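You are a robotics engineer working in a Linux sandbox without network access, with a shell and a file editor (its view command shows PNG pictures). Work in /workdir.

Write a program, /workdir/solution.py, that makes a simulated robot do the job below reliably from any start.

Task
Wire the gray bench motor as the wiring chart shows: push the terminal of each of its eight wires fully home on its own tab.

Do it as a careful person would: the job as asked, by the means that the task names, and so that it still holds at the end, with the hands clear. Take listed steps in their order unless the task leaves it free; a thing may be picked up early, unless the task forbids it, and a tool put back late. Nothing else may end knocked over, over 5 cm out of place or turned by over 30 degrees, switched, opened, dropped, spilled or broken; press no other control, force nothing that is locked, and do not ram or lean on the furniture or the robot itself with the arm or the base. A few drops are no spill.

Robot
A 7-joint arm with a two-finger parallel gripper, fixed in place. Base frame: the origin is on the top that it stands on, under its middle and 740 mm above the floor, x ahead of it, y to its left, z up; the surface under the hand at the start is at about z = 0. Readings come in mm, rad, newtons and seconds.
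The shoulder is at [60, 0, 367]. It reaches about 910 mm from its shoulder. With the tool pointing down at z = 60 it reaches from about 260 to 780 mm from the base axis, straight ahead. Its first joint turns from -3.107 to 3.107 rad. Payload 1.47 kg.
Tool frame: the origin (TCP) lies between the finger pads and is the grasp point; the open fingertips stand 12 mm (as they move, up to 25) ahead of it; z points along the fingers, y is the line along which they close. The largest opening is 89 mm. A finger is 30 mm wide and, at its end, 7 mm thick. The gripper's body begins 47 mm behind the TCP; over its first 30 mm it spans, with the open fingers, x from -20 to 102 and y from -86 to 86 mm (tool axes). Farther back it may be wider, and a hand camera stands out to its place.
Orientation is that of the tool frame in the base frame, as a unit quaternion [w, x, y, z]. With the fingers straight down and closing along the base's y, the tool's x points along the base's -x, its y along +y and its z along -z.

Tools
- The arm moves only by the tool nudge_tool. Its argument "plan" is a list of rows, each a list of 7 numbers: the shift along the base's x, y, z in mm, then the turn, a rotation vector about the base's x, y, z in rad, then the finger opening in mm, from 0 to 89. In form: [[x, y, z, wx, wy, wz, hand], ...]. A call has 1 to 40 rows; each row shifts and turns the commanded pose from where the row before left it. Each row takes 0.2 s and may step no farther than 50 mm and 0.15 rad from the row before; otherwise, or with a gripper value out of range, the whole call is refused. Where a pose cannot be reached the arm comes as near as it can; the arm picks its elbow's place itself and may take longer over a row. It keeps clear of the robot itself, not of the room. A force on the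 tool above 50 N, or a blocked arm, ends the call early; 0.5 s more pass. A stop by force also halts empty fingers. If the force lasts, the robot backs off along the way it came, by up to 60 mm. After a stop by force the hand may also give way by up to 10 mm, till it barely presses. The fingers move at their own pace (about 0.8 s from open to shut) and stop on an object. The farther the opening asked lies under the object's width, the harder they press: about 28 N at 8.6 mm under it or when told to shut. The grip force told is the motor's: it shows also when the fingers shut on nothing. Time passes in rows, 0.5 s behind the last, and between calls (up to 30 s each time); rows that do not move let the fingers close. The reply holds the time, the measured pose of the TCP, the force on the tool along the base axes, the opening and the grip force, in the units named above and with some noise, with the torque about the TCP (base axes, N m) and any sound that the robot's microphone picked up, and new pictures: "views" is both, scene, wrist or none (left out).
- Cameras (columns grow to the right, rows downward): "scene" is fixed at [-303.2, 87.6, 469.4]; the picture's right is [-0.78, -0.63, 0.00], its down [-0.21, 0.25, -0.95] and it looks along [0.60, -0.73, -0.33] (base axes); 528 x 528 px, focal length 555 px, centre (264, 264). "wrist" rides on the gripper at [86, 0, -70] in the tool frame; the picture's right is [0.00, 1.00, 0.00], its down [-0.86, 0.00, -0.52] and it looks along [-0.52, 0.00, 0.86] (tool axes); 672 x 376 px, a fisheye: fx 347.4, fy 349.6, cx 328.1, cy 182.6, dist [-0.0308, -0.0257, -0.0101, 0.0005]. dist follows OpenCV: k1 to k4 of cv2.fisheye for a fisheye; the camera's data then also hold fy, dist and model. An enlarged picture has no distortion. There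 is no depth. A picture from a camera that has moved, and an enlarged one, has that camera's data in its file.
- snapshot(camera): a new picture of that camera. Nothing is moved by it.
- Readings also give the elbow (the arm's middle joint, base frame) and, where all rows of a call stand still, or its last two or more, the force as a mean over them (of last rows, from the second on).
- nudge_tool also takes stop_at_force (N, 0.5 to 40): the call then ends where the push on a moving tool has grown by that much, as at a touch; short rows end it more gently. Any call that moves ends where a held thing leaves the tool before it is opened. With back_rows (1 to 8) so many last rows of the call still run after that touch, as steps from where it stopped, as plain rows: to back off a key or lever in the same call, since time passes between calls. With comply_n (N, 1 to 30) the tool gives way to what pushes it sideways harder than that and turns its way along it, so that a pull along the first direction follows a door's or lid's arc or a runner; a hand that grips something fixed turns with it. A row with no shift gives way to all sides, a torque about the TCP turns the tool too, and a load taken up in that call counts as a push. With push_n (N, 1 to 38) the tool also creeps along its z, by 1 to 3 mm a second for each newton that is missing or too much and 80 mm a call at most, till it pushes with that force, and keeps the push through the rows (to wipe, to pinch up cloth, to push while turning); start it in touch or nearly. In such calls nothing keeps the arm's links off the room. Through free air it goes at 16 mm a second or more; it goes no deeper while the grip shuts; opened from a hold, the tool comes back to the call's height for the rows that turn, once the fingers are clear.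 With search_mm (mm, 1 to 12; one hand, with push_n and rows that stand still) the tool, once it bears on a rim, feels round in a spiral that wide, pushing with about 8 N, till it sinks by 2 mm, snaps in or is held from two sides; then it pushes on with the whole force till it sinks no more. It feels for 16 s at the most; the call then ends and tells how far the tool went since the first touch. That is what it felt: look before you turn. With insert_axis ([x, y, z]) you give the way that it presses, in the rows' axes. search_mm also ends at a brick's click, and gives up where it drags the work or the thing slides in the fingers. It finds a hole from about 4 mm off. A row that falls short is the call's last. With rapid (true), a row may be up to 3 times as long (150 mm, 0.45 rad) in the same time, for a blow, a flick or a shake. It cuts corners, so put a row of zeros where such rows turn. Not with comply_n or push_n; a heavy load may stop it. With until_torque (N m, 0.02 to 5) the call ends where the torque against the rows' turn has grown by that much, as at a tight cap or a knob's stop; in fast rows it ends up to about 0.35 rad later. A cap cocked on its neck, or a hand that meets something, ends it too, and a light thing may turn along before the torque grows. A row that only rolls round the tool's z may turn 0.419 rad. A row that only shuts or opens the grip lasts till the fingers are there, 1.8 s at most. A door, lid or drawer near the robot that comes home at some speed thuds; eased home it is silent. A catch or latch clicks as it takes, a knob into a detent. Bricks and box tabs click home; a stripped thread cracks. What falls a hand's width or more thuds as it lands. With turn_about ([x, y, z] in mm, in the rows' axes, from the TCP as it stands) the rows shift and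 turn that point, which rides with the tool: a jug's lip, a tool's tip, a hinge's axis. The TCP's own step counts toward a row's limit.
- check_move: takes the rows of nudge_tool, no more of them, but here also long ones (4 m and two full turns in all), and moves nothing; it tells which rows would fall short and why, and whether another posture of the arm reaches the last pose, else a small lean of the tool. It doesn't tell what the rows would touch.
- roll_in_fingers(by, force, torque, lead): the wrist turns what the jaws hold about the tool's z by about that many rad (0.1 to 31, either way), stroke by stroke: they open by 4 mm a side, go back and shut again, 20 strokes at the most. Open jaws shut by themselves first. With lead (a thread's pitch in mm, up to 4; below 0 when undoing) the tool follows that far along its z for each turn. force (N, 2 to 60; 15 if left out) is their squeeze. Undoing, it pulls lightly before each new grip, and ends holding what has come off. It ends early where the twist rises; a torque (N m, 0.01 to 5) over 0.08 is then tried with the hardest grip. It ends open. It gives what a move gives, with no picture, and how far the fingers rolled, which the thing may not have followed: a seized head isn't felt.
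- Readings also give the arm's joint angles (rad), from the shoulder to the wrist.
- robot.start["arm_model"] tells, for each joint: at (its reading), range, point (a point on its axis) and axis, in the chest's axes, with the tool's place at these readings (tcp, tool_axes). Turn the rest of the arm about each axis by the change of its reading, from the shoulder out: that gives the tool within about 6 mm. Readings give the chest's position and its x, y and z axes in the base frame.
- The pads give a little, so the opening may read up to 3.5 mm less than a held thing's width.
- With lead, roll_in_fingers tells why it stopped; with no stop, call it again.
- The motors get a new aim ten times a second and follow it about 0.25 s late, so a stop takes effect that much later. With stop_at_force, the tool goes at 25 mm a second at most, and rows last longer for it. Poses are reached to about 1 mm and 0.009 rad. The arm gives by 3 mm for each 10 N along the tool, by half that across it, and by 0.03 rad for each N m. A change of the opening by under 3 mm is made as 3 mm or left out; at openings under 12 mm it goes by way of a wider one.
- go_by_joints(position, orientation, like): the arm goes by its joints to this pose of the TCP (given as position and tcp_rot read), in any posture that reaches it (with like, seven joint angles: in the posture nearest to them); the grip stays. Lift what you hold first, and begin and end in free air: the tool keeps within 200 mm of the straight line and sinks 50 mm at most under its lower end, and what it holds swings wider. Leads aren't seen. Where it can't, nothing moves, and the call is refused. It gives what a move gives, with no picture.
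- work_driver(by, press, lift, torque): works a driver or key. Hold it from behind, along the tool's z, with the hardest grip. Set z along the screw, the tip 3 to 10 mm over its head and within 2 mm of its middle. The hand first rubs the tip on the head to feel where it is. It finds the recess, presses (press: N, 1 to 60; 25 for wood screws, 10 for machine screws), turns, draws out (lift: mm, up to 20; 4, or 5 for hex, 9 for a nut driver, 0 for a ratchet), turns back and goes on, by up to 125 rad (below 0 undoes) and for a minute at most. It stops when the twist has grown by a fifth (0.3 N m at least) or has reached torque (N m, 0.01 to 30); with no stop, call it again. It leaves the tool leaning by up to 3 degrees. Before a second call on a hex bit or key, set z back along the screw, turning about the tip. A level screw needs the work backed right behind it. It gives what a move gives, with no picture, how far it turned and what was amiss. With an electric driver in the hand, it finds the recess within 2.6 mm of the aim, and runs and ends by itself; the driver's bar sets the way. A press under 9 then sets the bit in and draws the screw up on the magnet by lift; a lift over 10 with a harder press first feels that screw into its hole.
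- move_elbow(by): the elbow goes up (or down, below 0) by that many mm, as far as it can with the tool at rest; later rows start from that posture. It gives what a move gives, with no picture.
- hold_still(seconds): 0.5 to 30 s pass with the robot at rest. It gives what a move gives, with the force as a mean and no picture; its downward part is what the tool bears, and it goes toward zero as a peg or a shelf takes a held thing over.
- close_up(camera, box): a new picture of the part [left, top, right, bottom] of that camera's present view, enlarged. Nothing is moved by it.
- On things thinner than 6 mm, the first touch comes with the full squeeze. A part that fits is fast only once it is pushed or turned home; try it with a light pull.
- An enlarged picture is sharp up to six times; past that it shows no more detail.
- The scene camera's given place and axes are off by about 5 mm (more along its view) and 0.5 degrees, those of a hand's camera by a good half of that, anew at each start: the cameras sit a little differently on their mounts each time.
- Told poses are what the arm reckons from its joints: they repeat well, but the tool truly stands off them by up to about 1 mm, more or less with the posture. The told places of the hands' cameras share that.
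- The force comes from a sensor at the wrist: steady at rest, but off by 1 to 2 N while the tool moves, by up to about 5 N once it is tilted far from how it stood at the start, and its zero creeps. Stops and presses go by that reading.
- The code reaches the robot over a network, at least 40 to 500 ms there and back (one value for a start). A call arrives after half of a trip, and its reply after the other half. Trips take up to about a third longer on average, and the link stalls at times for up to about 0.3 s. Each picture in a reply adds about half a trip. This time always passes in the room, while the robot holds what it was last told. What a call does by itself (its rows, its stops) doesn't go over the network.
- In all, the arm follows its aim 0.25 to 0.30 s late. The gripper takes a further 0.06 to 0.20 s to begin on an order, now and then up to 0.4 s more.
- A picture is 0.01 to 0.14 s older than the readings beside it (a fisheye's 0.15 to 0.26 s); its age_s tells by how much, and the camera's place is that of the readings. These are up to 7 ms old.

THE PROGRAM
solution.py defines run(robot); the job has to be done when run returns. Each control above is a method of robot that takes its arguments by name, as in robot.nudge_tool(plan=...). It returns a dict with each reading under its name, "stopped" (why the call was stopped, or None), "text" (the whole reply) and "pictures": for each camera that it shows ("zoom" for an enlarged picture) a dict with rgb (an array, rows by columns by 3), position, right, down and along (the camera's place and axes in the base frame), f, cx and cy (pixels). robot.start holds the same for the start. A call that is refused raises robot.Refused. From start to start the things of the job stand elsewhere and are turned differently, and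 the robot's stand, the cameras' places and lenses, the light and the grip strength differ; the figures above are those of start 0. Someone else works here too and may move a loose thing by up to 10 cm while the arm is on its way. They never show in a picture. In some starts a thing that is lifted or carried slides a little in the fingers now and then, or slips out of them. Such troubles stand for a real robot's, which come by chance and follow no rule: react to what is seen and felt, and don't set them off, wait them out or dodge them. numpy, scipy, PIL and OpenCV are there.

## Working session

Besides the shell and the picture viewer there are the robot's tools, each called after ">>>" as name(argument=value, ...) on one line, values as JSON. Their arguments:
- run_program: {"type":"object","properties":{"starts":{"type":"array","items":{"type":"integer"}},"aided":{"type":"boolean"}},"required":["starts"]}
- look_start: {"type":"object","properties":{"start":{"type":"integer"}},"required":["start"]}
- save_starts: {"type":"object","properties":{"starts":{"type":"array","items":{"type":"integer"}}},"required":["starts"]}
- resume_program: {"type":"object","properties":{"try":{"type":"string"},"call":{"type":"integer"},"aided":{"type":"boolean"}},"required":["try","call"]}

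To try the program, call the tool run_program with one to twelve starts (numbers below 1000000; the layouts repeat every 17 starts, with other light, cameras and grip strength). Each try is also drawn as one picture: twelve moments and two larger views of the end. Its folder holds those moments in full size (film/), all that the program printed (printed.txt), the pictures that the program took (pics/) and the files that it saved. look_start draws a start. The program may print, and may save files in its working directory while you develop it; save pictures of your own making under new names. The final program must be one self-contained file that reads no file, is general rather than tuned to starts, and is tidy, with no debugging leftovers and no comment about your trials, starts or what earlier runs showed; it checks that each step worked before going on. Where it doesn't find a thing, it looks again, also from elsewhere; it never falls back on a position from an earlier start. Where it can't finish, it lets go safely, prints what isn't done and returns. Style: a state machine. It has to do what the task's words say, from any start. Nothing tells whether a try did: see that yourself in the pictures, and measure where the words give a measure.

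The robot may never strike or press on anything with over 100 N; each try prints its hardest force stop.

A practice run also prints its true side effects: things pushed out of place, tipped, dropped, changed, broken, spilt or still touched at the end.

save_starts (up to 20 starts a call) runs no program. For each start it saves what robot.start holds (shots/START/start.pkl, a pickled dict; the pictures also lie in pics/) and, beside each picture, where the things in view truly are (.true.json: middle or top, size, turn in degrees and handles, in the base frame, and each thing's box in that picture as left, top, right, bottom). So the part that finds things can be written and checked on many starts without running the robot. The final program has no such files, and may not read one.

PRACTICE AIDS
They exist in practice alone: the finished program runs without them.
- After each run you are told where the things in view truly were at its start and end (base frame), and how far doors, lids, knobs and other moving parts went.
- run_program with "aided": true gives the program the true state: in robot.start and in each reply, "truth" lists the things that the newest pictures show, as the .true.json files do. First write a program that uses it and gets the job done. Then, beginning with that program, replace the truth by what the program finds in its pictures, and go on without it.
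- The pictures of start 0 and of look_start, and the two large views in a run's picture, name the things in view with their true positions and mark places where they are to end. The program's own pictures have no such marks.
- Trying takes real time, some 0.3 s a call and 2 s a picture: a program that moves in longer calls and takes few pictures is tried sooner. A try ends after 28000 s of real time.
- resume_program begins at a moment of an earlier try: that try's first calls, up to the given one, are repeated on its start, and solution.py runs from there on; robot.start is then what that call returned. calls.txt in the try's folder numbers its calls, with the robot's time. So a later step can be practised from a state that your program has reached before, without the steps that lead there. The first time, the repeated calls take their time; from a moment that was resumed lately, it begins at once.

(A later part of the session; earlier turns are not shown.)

```bash
cd /workdir; cat src/70_job.py
```

```text
# ---------------------------------------------------------------- the job

TRAVEL_HEIGHT = 450.0
BOARD = corners((-10, 0, -62, 72, 45, 108))
BENCH = corners((-236, 0, -150, 150, 0, 20))
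CHART = corners((215, 290, -190, 200, 150, 345))
BOARD_POSES = [Pose([-110, 0, 200], facing(0)), Pose([-75, -45, 120], facing(35)), Pose([-75, 55, 120], facing(-35)),
               Pose([-50, 5, 100], facing(0)), Pose([-55, 5, 90], facing(0, 25))]
FINGER_POSE = Pose([-150, 0, 200], facing(0, -20))
CHART_POSES = [Pose([-170, 0, 300], facing(0, 45)), Pose([-210, 0, 360], facing(0, 40)),
               Pose([-130, 30, 260], facing(-4, 55))]
SURVEY_POSES = [Pose([-52, -85, 220], facing(0, -25)), Pose([-52, 85, 220], facing(0, -25)),
                Pose([-195, 0, 195], facing(0, 7))]
SURVEY_SHIFTS = [(0, 0, 0), (-20, -160, 0), (-20, 160, 0), (-130, -70, 0), (-130, 90, 0), (-10, 0, 40)]
WIRING_ORDER = [2, 3, 1, 0, 5, 4, 6, 7]       # the lower row first, and in each row the inner wires first
TRIES_PER_WIRE = 10
PUSH_LIMIT = 30.0


class GiveUp(Exception):
    """The job cannot be finished."""


class Job:
    """The state machine: each state is a method that returns the next one."""

    def __init__(self, robot):
        self.robot, self.arm = robot, Arm(robot)
        self.palette = self.table = self.bench = None
        self.seated = set()
        self.loose = {}             # tab: pose of its terminal, as last seen
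        self.tries = Counter()      # tab: times that the hand went for its terminal
        self.moves = Counter()      # tab: times that its terminal was laid down elsewhere
        self.failures = Counter()   # (tab, kind of grasp): failures since the terminal was last moved
        self.tab = self.grasp = self.hold = None
        self.to_plug = True

    def run(self):
        state, hitches = self.find_motor, 0
        while state:
            note('==', state.__name__, self.tab)  #DEV
            try:
                state = state()
            except Blocked as hitch:
                note('BLOCKED', hitch)  #DEV
                hitches += 1
                if hitches > 12 or self.palette is None:
                    raise GiveUp('the arm was held up') from hitch
                state = self.let_go if state in (self.set_down, self.release) or not self.hold else self.set_down

    # -- getting to know the bench

    def travel(self, place, yaw, tilt):
        """Goes high over everything on the bench, round the base, to a place in the base frame."""
        start = self.arm.pose
        first, last = bearing(start.p), bearing(place)
        radius = min(np.linalg.norm(start.p[:2]), np.linalg.norm(place[:2]), 480)
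        arc = [Pose(turn('z', angle) @ [max(radius, 330), 0, TRAVEL_HEIGHT], turn('z', angle - first) @ start.R)
               for angle in np.linspace(first, last, int(abs(last - first) / 20) + 2)]
        self.arm.move(*arc, Pose([*place[:2], TRAVEL_HEIGHT], facing(yaw, tilt)), opening=89.0)

    def board_near(self, place):
        """Looks at a place from several sides for the terminal board."""
        for side in (55, -55, 0):
            eye = np.r_[place, 0] - turn('z', bearing(place) + side) @ [190, 0, 0]
            yaw = bearing(place) + (65 if side >= 0 else -65)
            try:
                self.travel(eye - facing(yaw, -20) @ self.arm.eye.p, yaw, -20)
            except Blocked:
                continue
            frame = find_board(self.arm.look(np.r_[place, 0] + corners((-170, 170, -170, 170, 50, 50))))
            if frame:
                return frame
        return None

    def find_motor(self):
        arm, views, tried = self.arm, [], []
        home = bearing(arm.pose.p)
        for angle in (None, 0, -55, 55, -110, 110):
            if angle is not None:
                angle = float(np.clip(home + angle, -150, 150))
                self.travel(turn('z', angle) @ [400, 0, 0], angle + 75, -20)
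                arm.rest()
            for camera in ('scene', 'wrist'):
                views.append(arm.view(self.robot.snapshot(camera=camera)['pictures'][camera]))
            for place in wire_fans(views):
                if all(np.linalg.norm(place - earlier) > 60 for earlier in tried):
                    tried.append(place)
                    frame = self.board_near(place)
                    if frame:
                        arm.frame = frame
                        return self.calibrate
        raise GiveUp('the motor was not found')

    def calibrate(self):
        arm = self.arm
        calibration = Calibration(arm.frame)
        arm.move(BOARD_POSES[0].at_height(380))
        for pose in BOARD_POSES:
            arm.move(pose, pace=30)
            calibration.add_board(arm.as_told(arm.look(BOARD)))
            arm.frame, arm.mount = calibration.frame, calibration.mount
        arm.move(FINGER_POSE, opening=17.0)
        calibration.add_fingers(arm.as_told(arm.look(arm.pose(corners((-15, 15, -20, 20, -10, 25))))))
        arm.frame, arm.mount = calibration.frame, calibration.mount
        self.table = np.median(arm.look(BENCH).rgb.reshape(-1, 3), axis=0)
        return self.read_chart

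    def read_chart(self):
        for pose in CHART_POSES:
            self.arm.move(pose, opening=89.0)
            chart = read_swatches(self.arm.look(CHART))
            if chart:
                self.palette = Palette(*chart, self.table)
                return self.survey
        raise GiveUp('the chart could not be read')

    # -- choosing a terminal

    @property
    def due(self):
        """The tabs that may be wired next."""
        waiting = [tab for tab in WIRING_ORDER if tab not in self.seated]
        return [tab for tab in waiting if is_upper(tab) == is_upper(waiting[0])]

    def survey(self):
        """Finds the loose terminals, also any that has come off its tab again."""
        for shift in SURVEY_SHIFTS:
            views, region = [], BENCH + [*shift[:2], 0]
            for pose in SURVEY_POSES:
                self.arm.move(pose.shifted(shift), opening=89)
                views.append(self.arm.look(region))
            self.arm.raise_elbow()
            self.bench = Survey(views, self.palette, region)
            found = {tab: self.bench.terminal(tab) for tab in WIRING_ORDER}
            self.seated -= {tab for tab, (pose, agreement) in found.items()
                            if agreement > 0.55 and np.linalg.norm(pose.p - seat(tab).p) > 15}
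            self.loose = {tab: pose for tab, (pose, _) in found.items() if pose and tab not in self.seated}
            note('loose', {tab: (*pose.p.round().astype(int).tolist(), *np.round(attitude(pose)).astype(int).tolist()) for tab, pose in self.loose.items()})  #DEV
            if not self.due:
                return self.inspect
            if any(tab in self.loose for tab in self.due):
                return self.choose
        raise GiveUp('a terminal was not found')

    def neighbours(self, tab):
        """The poses of all the other terminals."""
        return [seat(other) for other in self.seated] + [pose for other, pose in self.loose.items() if other != tab]

    def wires(self, tab):
        """Points of the terminal's own wire, and of all the others."""
        own = self.bench.points[tab]
        own = own[np.linalg.norm(own[:, :2] - self.loose[tab].p[:2], axis=1) > 17]
        return own, np.vstack([wire for other, wire in enumerate(self.bench.points) if other != tab])

    def best_grasp(self, tab, to_plug):
        """The best grasp for plugging a terminal in, or for just moving it; None if there is no room for any."""
        terminal, points = self.loose[tab], obstacles(self.neighbours(tab))
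        if to_plug:
            grasps = list(side_grasps(terminal, (21.0, 25.5) if is_upper(tab) else (25.5,)))
        else:
            grasps = [*side_grasps(terminal, (18.0, 25.5, -4.0)), *end_grasps(terminal)]
        grasps = [grasp for grasp in grasps if abs(self.arm.twist(grasp.tool)) < 155]
        own, foreign = (near(wire, terminal.p, 70) for wire in self.wires(tab))
        for grasp in grasps:
            grasp.cost += crowding(grasp, own, foreign) + 90 * self.failures[tab, grasp.kind]
            grasp.cost += 0.05 * abs(self.arm.twist(grasp.tool))
        return next((grasp for grasp in sorted(grasps, key=lambda grasp: grasp.cost)
                     if clearance(grasp.tool, grasp.opening, points) >= CLEARANCE
                     and (not to_plug or can_plug(tab, grasp.hold, points))), None)

    def plan(self, tab, to_plug, limit=np.inf):
        """Settles on a terminal and a grasp, if there is one that costs less than the limit."""
        self.tab, self.to_plug, self.grasp = tab, to_plug, self.best_grasp(tab, to_plug)
        note('plan', tab, to_plug, limit, self.grasp and (self.grasp.kind, round(self.grasp.cost), self.grasp.opening, self.grasp.hold.p.round(1), self.grasp.tool.R[:2, 2].round(2)))  #DEV
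        return self.grasp is not None and self.grasp.cost < limit

    def wired_before(self, tab):
        """The poses that the terminals of the row below will have."""
        return [seat(other) for other in WIRING_ORDER if is_upper(other) < is_upper(tab)]

    def choose(self):
        """Picks the next terminal to plug in or, where it has no room for that, to lay down elsewhere."""
        tabs = [tab for tab in WIRING_ORDER if tab in self.loose and self.tries[tab] < TRIES_PER_WIRE]
        for tab in tabs:
            terminal = self.loose[tab]
            if tab not in self.due and self.tries[tab] < 3:
                boxed_in = not lies_free(terminal, tab, obstacles(self.wired_before(tab)), (0, 5, -5))
                if (boxed_in or under_loops(terminal) > 8 * self.moves[tab]) and self.plan(tab, False, 200):
                    return self.approach
        for limit in (170, 350, np.inf):
            for tab in tabs:
                if tab in self.due and (self.plan(tab, True, limit + 120 * self.moves[tab])
                                        or self.plan(tab, False, limit + 60 - 40 * self.moves[tab])):
                    return self.approach
        raise GiveUp('no way was found to take a terminal')

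    # -- taking it

    def approach(self):
        """Looks at the chosen terminal from close by and plans the grasp again from that."""
        arm, tab = self.arm, self.tab
        self.tries[tab] += 1
        above = self.grasp.tool @ Pose([0, 0, -APPROACH])
        arm.move(above.at_height(max(above.p[2], 165)), opening=self.grasp.opening)
        arm.move(above, self.grasp.tool @ Pose([0, 0, -62]), pace=18)
        view = arm.look(self.loose[tab].p + corners((-38, 38, -38, 38, 0, 0)))
        terminal = self.bench.refine(tab, self.loose[tab], view)
        if terminal is None:
            return self.withdraw
        self.loose[tab] = terminal
        self.bench.narrow(view)
        if not self.plan(tab, self.to_plug) and not self.plan(tab, False):
            return self.withdraw
        if np.linalg.norm(turn_between(arm.pose.R, self.grasp.tool.R)) > 0.3:
            arm.move(above.at_height(165), (self.grasp.tool @ Pose([0, 0, -APPROACH])).at_height(165))
        return self.pick

    def pick(self):
        """Comes down round the terminal, feeling for the table, and shuts the fingers."""
        arm, grasp = self.arm, self.grasp
        self.failures[self.tab, grasp.kind] += 1
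        arm.move(grasp.tool @ Pose([0, 0, -60]), opening=grasp.opening, pace=18)
        arm.move(grasp.tool @ Pose([0, 0, -12]), pace=10)
        arm.rest()
        if grasp.kind == 'ends' or finger_height(grasp.tool, grasp.opening) > 1.2:
            arm.feel(grasp.tool, 8, 2)
        else:
            if not arm.feel(grasp.tool.shifted([0, 0, 1.5]), 4, 3):
                arm.feel(grasp.tool.shifted([0, 0, -3.5]), 3, 0.5)
            arm.nudge([0, 0, FLOOR_GAP])
        note('down', arm.pose.p - grasp.tool.p)  #DEV
        hold = Pose([grasp.hold.p[0], 0, arm.pose.inverse()(self.loose[self.tab].p)[2]], grasp.hold.R)
        if hold.p[2] > fingertip(2 * HALF_WIDTH) + 1.1:
            return self.withdraw
        arm.grip(0.0 if grasp.kind == 'sides' else 2 * HALF_LENGTH - 5)
        if abs(arm.width - grasp.width) > 2.2:
            return self.let_go
        self.hold = hold
        return self.lift if self.to_plug else self.set_down

    def resting_tool(self):
        """Where to take the hand so that the terminal which it holds comes to lie free."""
        tab, terminal, opening = self.tab, self.loose[self.tab], self.grasp.opening
        others = self.neighbours(tab)
        now, later = obstacles(others), obstacles(others + self.wired_before(tab))

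        def extra_cost(pose):
            unmoved = not self.to_plug and np.linalg.norm(pose.p - terminal.p) < 10
            return 100 * unmoved + 8 * is_upper(tab) * max(under_loops(pose) + 12, 0)
        for pose in resting_places(terminal, *self.wires(tab), now[len(MOTOR_POINTS):], extra_cost):
            # The wire's spring turns the terminal and draws it back a little when it is let go.
            back = pose.p + 4 * unit(terminal.p - pose.p)
            sprung = [pose] + [lying(back, attitude(pose)[0] + error) for error in (-10, 10)]
            tool = laying_tool(pose, self.hold, opening)
            if (abs(self.arm.twist(tool)) < 160 and all(lies_free(spot, tab, later) for spot in sprung)
                    and clearance(tool, opening, now) >= CLEARANCE):
                note('rest', pose.p, round(attitude(pose)[0]))  #DEV
                return tool
        return self.grasp.tool

    def set_down(self):
        arm, rest = self.arm, self.resting_tool()
        raised = arm.pose @ Pose([0, 0, -12])
        arm.move(raised, rest @ Pose([0, 0, min(rest.p[2] - raised.p[2], -12)]), rest @ Pose([0, 0, -8]),
                 pace=5, careful=True)
        arm.feel(rest, 4, 3)
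        self.moves[self.tab] += 1
        self.failures[self.tab, 'sides'] = self.failures[self.tab, 'ends'] = 0
        return self.let_go

    def let_go(self):
        self.arm.grip(max(self.arm.opening, self.arm.width + 6))
        self.hold = None
        return self.withdraw

    def withdraw(self):
        arm = self.arm
        if arm.pose.p[2] < 150:
            arm.move(arm.pose @ Pose([0, 0, -50]), pace=5, careful=True)
            arm.move((arm.pose @ Pose([0, 0, -80])).at_height(180), pace=20)
        return self.survey

    # -- plugging it in

    @property
    def home(self):
        """The tool's pose with the held terminal fully on its tab."""
        return seat(self.tab) @ self.hold.inverse()

    def check_hold(self, then):
        """Measures how the terminal sits in the fingers, and goes on only if it can be plugged in like that."""
        arm = self.arm
        view = arm.look((arm.pose @ self.hold)(corners((-26, 24, -17, 17, -6, 6))))
        if arm.width < 5:
            return self.let_go
        hold = measure_hold(view, self.hold)
        note('hold', self.hold.p, hold and hold.p, arm.width, dev_truth(self, view))  #DEV
        if hold is None:
            return self.set_down
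        hold.p[1] = np.clip(hold.p[1], -0.3, 0.3)
        self.hold = hold
        return then if can_plug(self.tab, hold, obstacles(seat(other) for other in self.seated)) else self.set_down

    def lift(self):
        self.arm.move(self.arm.pose @ Pose([0, 0, -30]), pace=5, careful=True)
        return self.check_hold(self.carry)

    def carry(self):
        """Takes the terminal high over the other wires to just before its tab."""
        arm, home = self.arm, self.home
        height = home.p[2] + 28
        arm.move(arm.pose @ Pose([0, 0, arm.pose.p[2] - height]), home.shifted([-48, 0, 28]),
                 home.shifted([-26, 0, 20]), home.shifted([-17, 0, 0]), pace=5, careful=True)
        return self.check_hold(self.push)

    def press(self):
        """Pushes in steps, giving way to the sides, till the terminal snaps on; returns whether it then holds."""
        arm, home = self.arm, self.home
        arm.nudge(home.p - arm.pose.p)
        aim, lean, snapped = home.p, np.zeros(3), False
        for _ in range(12):
            snapped, force = snapped or 'snap' in str(arm.reading.get('heard')), arm.force
            if -force[0] > (16 if snapped else PUSH_LIMIT) or arm.pose.p[0] > home.p[0] + 6:
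                break
            step, error = np.array([3.5, 0.3 * force[1], 0.2 * force[2]]), turn_between(arm.pose.R, home.R)
            arm.nudge(step, 1.5, error)
            aim, lean = aim + step, lean + error
        arm.nudge(arm.pose.p - aim, 4, -lean)
        short = home.p[0] - arm.pose.p[0]
        before, zero = arm.pose.p[0], arm.force[0]
        arm.nudge([-3.5, 0, 0], 4)
        pull, given = arm.force[0] - zero, before - arm.pose.p[0]
        note('pushed', snapped, arm.pose.p - home.p, 'pull', round(pull, 1), round(given, 1), arm.force)  #DEV
        arm.nudge([3.5, 0, 0], 4)
        return pull > 2 and given < 1 and (short < 4 if snapped else abs(short) < 1.5)

    def push(self):
        arm = self.arm
        for height in (0.0, 2.5, -2.5):
            self.hold = self.hold @ Pose([0, 0, -height])
            arm.move(self.home.shifted([-14, 0, 0]), pace=5, careful=True)
            arm.rest()
            if self.press():
                self.seated.add(self.tab)
                return self.release
            arm.move(self.home.shifted([-20, 0, 0]), pace=4)
            trouble = self.check_hold(None)
            if trouble:
                return trouble
        return self.set_down

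    def release(self):
        """Lets go and leaves backward, from under the upper tabs."""
        arm = self.arm
        arm.grip(17.0)
        self.hold = None
        at = arm.pose.shifted([min(-30 - arm.pose.p[0], -4), 0, 3])
        arm.move(at, at @ Pose([0, 0, -10]), at.shifted([-20, 0, 0]) @ Pose([0, 0, -35]), pace=5, careful=True)
        arm.move(at.shifted([-35, 0, 0]).at_height(190), pace=25)
        return self.survey

    def inspect(self):
        for pose in BOARD_POSES[:1]:
            self.arm.move(pose, opening=89.0)
            self.arm.look(BOARD + corners((-40, 0, 0, 0, 0, 0)))
        return None
```

```bash
cd /workdir; cat src/50*.py src/60*.py
```

```text
# ---------------------------------------------------------------- planning grasps

HOLD_DEPTH = 22.3       # from the TCP down to the axis of a held terminal
FLOOR_GAP = 0.4         # under the fingertips while they shut
CLEARANCE = 2.0
HANGING = 7.5           # a wire above this height passes over a terminal that lies flat
SHUT = 1.5
APPROACH = 130.0        # the hand comes and goes this far along its fingers

TERMINAL_POINTS = np.vstack([lattice((-2.5, HALF_LENGTH, -HALF_WIDTH, HALF_WIDTH, -HALF_HEIGHT, HALF_HEIGHT), 7),
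                             lattice((-HALF_LENGTH, -6, -2.7, 2.7, -2.7, 2.7), 6)])
MOTOR_POINTS = np.vstack([*(TAB_BLADE + foot for foot in TABS),
                          lattice((0, 0, -62, 72, 43, 125), 7), lattice((5, 5, -105, 105, 25, 132), 7),
                          lattice((25, 25, -130, 130, 0, 140), 10), lattice((50, 140, -130, 130, 163, 163), 20)])
# The part of the bench over which the wires of the lower row hang once they are plugged in.
UNDER_LOOPS = np.array([(0, 45), (-42, 43), (-70, 35), (-95, 19), (-118, -2), (-129, -33), (-129, -65), (-117, -97),
                        (-86, -128), (-45, -135), (0, -90)], np.float32)


@dataclass
class Grasp:
    """Where the hand shuts on a terminal."""
    kind: str               # 'sides' or 'ends'
    tool: Pose
    opening: float
    hold: Pose              # the terminal in the tool frame once the fingers are shut
    cost: float

    @property
    def width(self):
        return float(np.ptp(self.hold(TERMINAL_POINTS)[:, 1]))


def is_upper(tab):
    return bool(TABS[tab, 2] > TABS[0, 2])


def seat(tab):
    """The pose of a terminal that is fully home on this tab."""
    return Pose(TABS[tab] - [HALF_LENGTH, 0, 0])


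def obstacles(terminals):
    return np.vstack([MOTOR_POINTS, *(terminal(TERMINAL_POINTS) for terminal in terminals)])


def clearance(tool, opening, points, approach=APPROACH):
    """The least distance from these points to the hand, which comes in that far along its fingers."""
    boxes = hand_boxes(opening)
    local = tool.inverse()(points)[:, None]
    gaps = np.maximum(boxes[:, 0::2] - [0, 0, approach] - local, local - boxes[:, 1::2])
    return float(np.sqrt((np.maximum(gaps, 0) ** 2).sum(2).min()))


def plugging_tool(tab, hold, points):
    """The tool's pose with a terminal that it holds like this fully home, or None if the hand has no room there.

    To gain room the hand may lean a little, since the terminal then swivels between the pads.
    """
    pivot, options = Pose([HALF_LENGTH - 5, 0, 0]), []
    for pitch in (0, -2, -4, -6, -9, -12, 3, 6, 9, 12):
        tool = seat(tab) @ pivot @ Pose(R=turn('y', pitch)) @ pivot.inverse() @ hold.inverse()
        room = clearance(tool, 14, points, 0)
        if room > 1 and tool.R[2, 2] < -0.75:
            options.append((abs(pitch) + 2.5 * max(3.5 - room, 0), tool))
    return min(options, key=lambda option: option[0])[1] if options else None


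def finger_height(tool, opening):
    """The height of the fingers' lowest corner."""
    return min(tool(corners(box))[:, 2].min() for box in hand_boxes(opening)[:4])


def upright(terminal):
    """The same terminal with the upper one of its two flat sides as its top."""
    return terminal if terminal.R[2, 2] >= 0 else terminal @ Pose(R=turn('x', 180))


def side_tool(terminal, pitch, lean, reverse, stick_out, opening=17.0, aside=0.0):
    """The tool's pose for holding a terminal by its sides, with the camera behind it or, reversed, ahead of it."""
    R = turn('z', attitude(terminal)[0]) @ turn('y', -pitch) @ turn('x', lean) @ facing(180 * reverse)
    tool = Pose(terminal([HALF_LENGTH - stick_out, 0, 0]), R) @ Pose([0, aside, -HOLD_DEPTH])
    return tool @ Pose([0, 0, max(FLOOR_GAP - finger_height(tool, opening), 0) / R[2, 2]])


def side_grasps(terminal, stick_outs):
    """Holds by the sides in which the mouth is that far ahead of the TCP; leaning, they reach closer to the motor."""
    _, rise, roll = attitude(terminal)
    pitches = {round(float(np.clip(rise * share, -30, 30))) for share in (0, 0.5, 1)}
    leans = {0, -4, 4, -7, 7} | {round(float(np.clip(roll, -limit, limit))) for limit in (15, 25)}
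    for pitch, lean, reverse, stick_out in itertools.product(pitches, leans, (False, True), stick_outs):
        for opening, aside in ((17, 0), (14, 0), (19, 2), (19, -2)):
            opening += 2 * (15 < abs(roll - lean) < 55)
            tool = side_tool(terminal, pitch, lean, reverse, stick_out, opening, aside)
            hold = (tool.inverse() @ upright(terminal)).shifted([0, aside, 0])
            pinched = hold([[1, y, z] for y in (-HALF_WIDTH, HALF_WIDTH) for z in (-HALF_HEIGHT, HALF_HEIGHT)])
            bite = fingertip(2 * HALF_WIDTH) - np.sort(pinched[:, 2])[1]
            if bite > 2.6:
                skew = abs(roll - lean) + abs(rise - pitch)
                cost = 8 * max(6 - bite, 0) + skew + 3 * abs(opening - 17) + 8 * stick_outs.index(stick_out)
                yield Grasp('sides', tool, opening, hold, cost)


def end_grasps(terminal):
    """Holds from mouth to barrel, just above the wire; tilted back, they reach right up to the motor."""
    heading, rise, _ = attitude(terminal)
    pinch = terminal.p - [0, 0, 1.1 + HALF_LENGTH * abs(terminal.R[2, 0])]
    for yaw in (heading + 90, heading - 90) if abs(rise) < 20 else ():
        for tilt, along in ((3, 0), (-4, -7), (12, 10), (18, 10.5), (24, 11), (30, 11), (-12, -10)):
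            R = facing(yaw, tilt)
            tool = Pose(pinch - R @ [along, 0, fingertip(2 * HALF_LENGTH)], R)
            tool = tool.shifted([0, 0, max(0.2 - finger_height(tool, 2 * HALF_LENGTH), 0)])
            yield Grasp('ends', tool, 35.0, tool.inverse() @ upright(terminal), 50 + 0.6 * abs(tilt))


def covered_area(local, x_range, y_range):
    """How many square mm of a strip on both sides of the x axis have a point above or below them."""
    x, y = local[:, 0], abs(local[:, 1])
    cells = local[(x > x_range[0]) & (x < x_range[1]) & (y >= y_range[0]) & (y < y_range[1]), :2] // 2
    return 4.0 * len(np.unique(cells @ [1, 1000]))


def crowding(grasp, own, foreign):
    """The cost of the wire that would get under the fingers or between them, or has to be swept aside."""
    half, back = grasp.opening / 2, grasp.tool.inverse()
    hanging, low = back(foreign[foreign[:, 2] > HANGING]), back(foreign[foreign[:, 2] <= HANGING])
    cost = 0.1 * covered_area(hanging, (-15, 15), (0, 16))
    if grasp.kind == 'sides':
        cost += 0.4 * covered_area(np.vstack([back(own), low]), (-15, 15), (half, half + 7))
        cost += 1.5 * covered_area(low, (-15, 15), (0, half - 1))
    return cost


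def sweep(grasp, terminal, loops, points):
    """Where the shut fingers start and end to push hanging wires off a terminal, or None if none hang over it.

    They only ever push toward the motor, which puts no pull on the terminals that are plugged in.
    """
    hanging = grasp.tool.inverse()(loops[loops[:, 2] > HANGING])
    if covered_area(hanging, (-17, 17), (0, grasp.opening / 2 + 8)) < 20:
        return None
    rise = terminal(SLEEVE)[:, 2].max() + 1.2 - finger_height(grasp.tool, 2 * HALF_WIDTH)
    end, options = grasp.tool @ Pose([0, 0, rise / grasp.tool.R[2, 2]]), []
    for shift in lattice((-36, 0, -36, 36, 0, 0), 6):
        start = end.shifted(shift)
        if clearance(start, SHUT, points[points[:, 2] > 2 * HALF_HEIGHT + 1]) > CLEARANCE:
            under = covered_area(hanging - shift @ end.R, (-18, 18), (0, 11))
            options.append((under + np.hypot(0.5 * shift[0], shift[1]), start))
    return (min(options, key=lambda option: option[0])[1], end) if options else None


def near(points, place, radius):
    return points[np.linalg.norm(points[:, :2] - place[:2], axis=1) < radius]


def under_loops(terminal):
    """How deep a terminal and the room to take it reach in under the wires of the lower row."""
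    spots = terminal([[HALF_LENGTH, 0, 0], [3, 13, 0], [3, -13, 0], [-22, 13, 0], [-22, -13, 0]])
    return max(cv2.pointPolygonTest(UNDER_LOOPS, (x, y), True) for x, y, _ in spots.tolist())


def lies_free(terminal, tab, points, leans=(0,)):
    """Whether the hand has room to take a terminal for plugging it in."""
    ways = [(True, 21.0), (False, 21.0)] if is_upper(tab) else [(False, 25.5)]
    return any(clearance(side_tool(terminal, 0, lean, *way), 17, points) > CLEARANCE for lean in leans for way in ways)


def laying_tool(terminal, hold, opening):
    """The tool's pose for laying a held terminal down like this, as nearly as the hand can lean."""
    tool = terminal @ hold.inverse()
    excess = max(np.arccos(np.clip(-tool.R[2, 2], -1, 1)) - np.radians(42), 0)
    R = Rotation.from_rotvec(unit(np.cross(tool.R[:, 2], [0, 0, -1])) * excess).as_matrix() @ tool.R
    tool = Pose(terminal.p - R @ hold.p, R)
    lowest = min(finger_height(tool, opening) - FLOOR_GAP, (tool @ hold)(TERMINAL_POINTS)[:, 2].min())
    return tool.shifted([0, 0, -lowest])


def resting_places(terminal, own, foreign, others, extra_cost):
    """Poses in which a terminal may lie free of wires and other terminals, the best first."""
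    own = np.vstack([own, terminal.p])
    root = own[np.argmax(own[:, 0] - abs(own[:, 2] - 40))]
    detours = np.linalg.norm(own - root, axis=1) + np.linalg.norm(own - terminal.p, axis=1)
    reach = max(0.85 * np.percentile(detours, 95), np.linalg.norm(terminal.p - root), 112)
    heading, spots = attitude(terminal)[0], []
    for place in lattice((-220, -40, -150, 150, 0, 0), 6):
        way = np.linalg.norm(place[:2] - terminal.p[:2])
        if np.linalg.norm(place - root) < reach and (way < 100 or np.linalg.norm(place - root) < 130):
            # A wire swings about its root and takes the terminal part of the way round with it.
            natural = heading + 0.55 * wrapped(bearing(place - root) - bearing(terminal.p - root))
            wires, terminals = near(foreign, place, 40), near(others, place, 62)
            for swing in (0, 25, -25):
                pose = lying(place, natural + swing)
                local, back = pose.inverse()(wires), pose.inverse()(terminals)
                cost = (way + 0.8 * abs(swing) + extra_cost(pose) + covered_area(local, (-28, 16), (0, 9))
                        + 0.2 * covered_area(local, (-30, 20), (9, 19)) + covered_area(back, (-60, -14), (0, 8)))
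                spots.append((cost, pose))
    return [pose for _, pose in sorted(spots, key=lambda spot: spot[0])]


# ---------------------------------------------------------------- the arm

SHOULDER = np.array([60.0, 0.0, 367.0])


class Blocked(Exception):
    """A move through free air did not arrive."""


class Arm:
    """The robot's controls and readings in a frame of choice."""

    def __init__(self, robot):
        self.robot, self.reading = robot, robot.start
        self.frame, self.mount = Pose(), np.zeros(6)
        self.opening = 89.0
        self.lens = robot.snapshot(camera='wrist')['pictures']['wrist']
        self.eye = self.pose.inverse() @ self.told_camera(self.lens)
        self.eye_readings = [self.eye.p]

    # -- readings

    @staticmethod
    def told_camera(picture):
        return Pose(picture['position'], Rotation.from_matrix(
            np.stack([picture['right'], picture['down'], picture['along']], 1)).as_matrix())

    @property
    def pose(self):
        told = Pose(self.reading['position'], Rotation.from_quat(np.roll(self.reading['tcp_rot'], -1)).as_matrix())
        return self.frame.inverse() @ told

    @property
    def force(self):
        return np.asarray(self.reading.get('mean force', self.reading['ft_force'])) @ self.frame.R

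    @property
    def width(self):
        return self.reading['width']

    def is_at(self, target):
        return (np.linalg.norm(self.pose.p - target.p) < 4
                and np.linalg.norm(turn_between(self.pose.R, target.R)) < 0.06)

    def twist(self, pose):
        """About the angle that the last joint has with the tool at this pose."""
        placed = self.frame @ pose
        return wrapped(180 + bearing(placed.p - SHOULDER) - bearing(-placed.R[:, 0]))

    # -- moves

    def path(self, targets, pace, turn_pace=0.13):
        """Poses from the present one along straight lines through the targets, at most these paces (mm, rad) apart."""
        poses = [self.pose]
        for target in targets:
            start = poses[-1]
            swing = wrapped(bearing(target.R[:, 0]) - bearing(start.R[:, 0]), self.twist(start) - self.twist(target))
            lean = turn_between(start.R, turn('z', -swing) @ target.R)
            angle = abs(np.radians(swing)) + np.linalg.norm(lean)
            count = int(max(np.linalg.norm(target.p - start.p) / pace, angle / turn_pace)) + 1
            poses += [Pose(start.p + (target.p - start.p) * share,
                           turn('z', swing * share) @ Rotation.from_rotvec(lean * share).as_matrix() @ start.R)
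                      for share in np.arange(1, count + 1) / count]
        return poses

    def rows(self, poses):
        return [np.r_[self.frame.R @ (b.p - a.p), self.frame.R @ turn_between(a.R, b.R), self.opening].tolist()
                for a, b in zip(poses, poses[1:])]

    def reaches(self, *targets):
        """Whether the joints would let the tool go through these poses."""
        reply = self.robot.check_move(plan=self.rows(self.path(targets, 150, 0.6)))
        if 'would fall short' in reply: note('unreachable', targets[-1].p, reply['text'][:170])  #DEV
        return 'would fall short' not in reply

    def follow(self, poses, **options):
        """Steps the commanded pose as from the first pose through the others; returns why it stopped."""
        rows = self.rows(poses)
        for first in range(0, len(rows), 40):
            self.reading = self.robot.nudge_tool(plan=rows[first:first + 40], **options)
            if self.reading['stopped'] or 'out of reach' in self.reading['text']:
                break
        return self.reading['stopped']

    def move(self, *targets, opening=None, careful=False):
        """Goes through free air; a careful move is slow, and ends where the hand meets something or is held back."""
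        self.opening = self.opening if opening is None else float(opening)
        pace, options = (5.0, {'stop_at_force': 6}) if careful else (30.0, {})
        for _ in range(3):
            stopped = self.follow(self.path(targets, pace), **options)
            if stopped:
                raise Blocked(stopped)
            if self.is_at(targets[-1]):
                return
            self.rest()
            note('short', self.pose.p, targets[-1].p)  #DEV
            nearest = int(np.argmin([np.linalg.norm(target.p - self.pose.p) for target in targets]))
            targets = targets[nearest:]
        raise Blocked('the arm fell short of its aim')

    def feel(self, target, force, pace=4.0):
        """Goes slowly toward the target; returns whether it met something on the way."""
        return bool(self.follow(self.path([target], pace), stop_at_force=force))

    def nudge(self, shift, pace=2.0, rotation=(0, 0, 0)):
        """Shifts and turns (rad) the commanded pose, also while the tool bears on something."""
        count = int(max(np.linalg.norm(shift) / pace, np.linalg.norm(rotation) / 0.1)) + 1
        return self.follow([Pose().varied(np.r_[shift, rotation] * k / count) for k in range(count + 1)])

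    def grip(self, opening):
        self.opening = min(opening, 89.0)
        self.nudge((0, 0, 0))

    def rest(self):
        self.reading = self.robot.hold_still(seconds=0.5)

    def raise_elbow(self):
        """Undoes the sideways drift of the elbow, which uses up the range of the joints. Needs free air."""
        joints = self.reading['joint angles']
        if abs(joints[2]) > 0.45:
            placed = self.frame @ self.pose
            like = [np.radians(bearing(placed.p - SHOULDER)), joints[1], 0, joints[3], 0, joints[5],
                    np.radians(self.twist(self.pose))]
            with contextlib.suppress(self.robot.Refused):
                self.reading = self.robot.go_by_joints(position=placed.p.tolist(), like=np.array(like).tolist(),
                                                       orientation=list(self.reading['tcp_rot']))
            note('elbow', joints, self.reading['joint angles'], self.pose.p)  #DEV

    # -- pictures

    def view(self, picture):
        camera = self.frame.inverse() @ self.told_camera(picture).varied(self.mount)
        return View(picture, camera, self.pose, self.width)

    def as_told(self, view):
        """The view in the base frame, without the correction of the camera's mount."""
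        camera = self.frame @ view.camera @ Pose().varied(self.mount).inverse()
        return View(view.picture, camera, self.frame @ view.tool, view.opening)

    def look(self, points):
        """An enlarged wrist picture that holds these points, taken with the arm at rest."""
        self.rest()
        return self.zoom(self.pose.inverse()(points))

    def zoom(self, points):
        """An enlarged wrist picture that holds these points of the tool frame."""
        whole = View(self.lens, self.eye.varied(self.mount))
        pixels, size = whole.project(points), np.array([whole.width, whole.height])
        half = np.clip(np.ptp(pixels, axis=0).max() / 2, 45, 200)
        middle = np.clip((pixels.min(0) + pixels.max(0)) / 2, [half, 30], size - [half, 30])
        reach = np.minimum(half, np.minimum(middle, size - middle))
        box = [int(value) for value in (*(middle - reach), *(middle + reach))]
        picture = self.robot.close_up(camera='wrist', box=box)['pictures']['zoom']
        # The places of camera and tool are each told with noise of their own, though the two are one body.
        camera, tool = self.frame.inverse() @ self.told_camera(picture), self.pose
        self.eye_readings.append(tool.inverse()(camera.p))
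        gap = camera.p - tool(np.mean(self.eye_readings, axis=0))
        return View(picture, camera.shifted(-gap / 2).varied(self.mount), tool.shifted(gap / 2), self.width)

    def look_from(self, pose, points, opening=89.0):
        """Looks from this pose or, where it is out of reach, from nearer to the shoulder."""
        inward = self.frame.inverse()(SHOULDER) - pose.p
        for share in (0, 0.05, 0.1, 0.2, 0.3):
            if self.reaches(pose.shifted(share * inward)):
                self.move(pose.shifted(share * inward), opening=opening)
                break
        return self.look(points)
```

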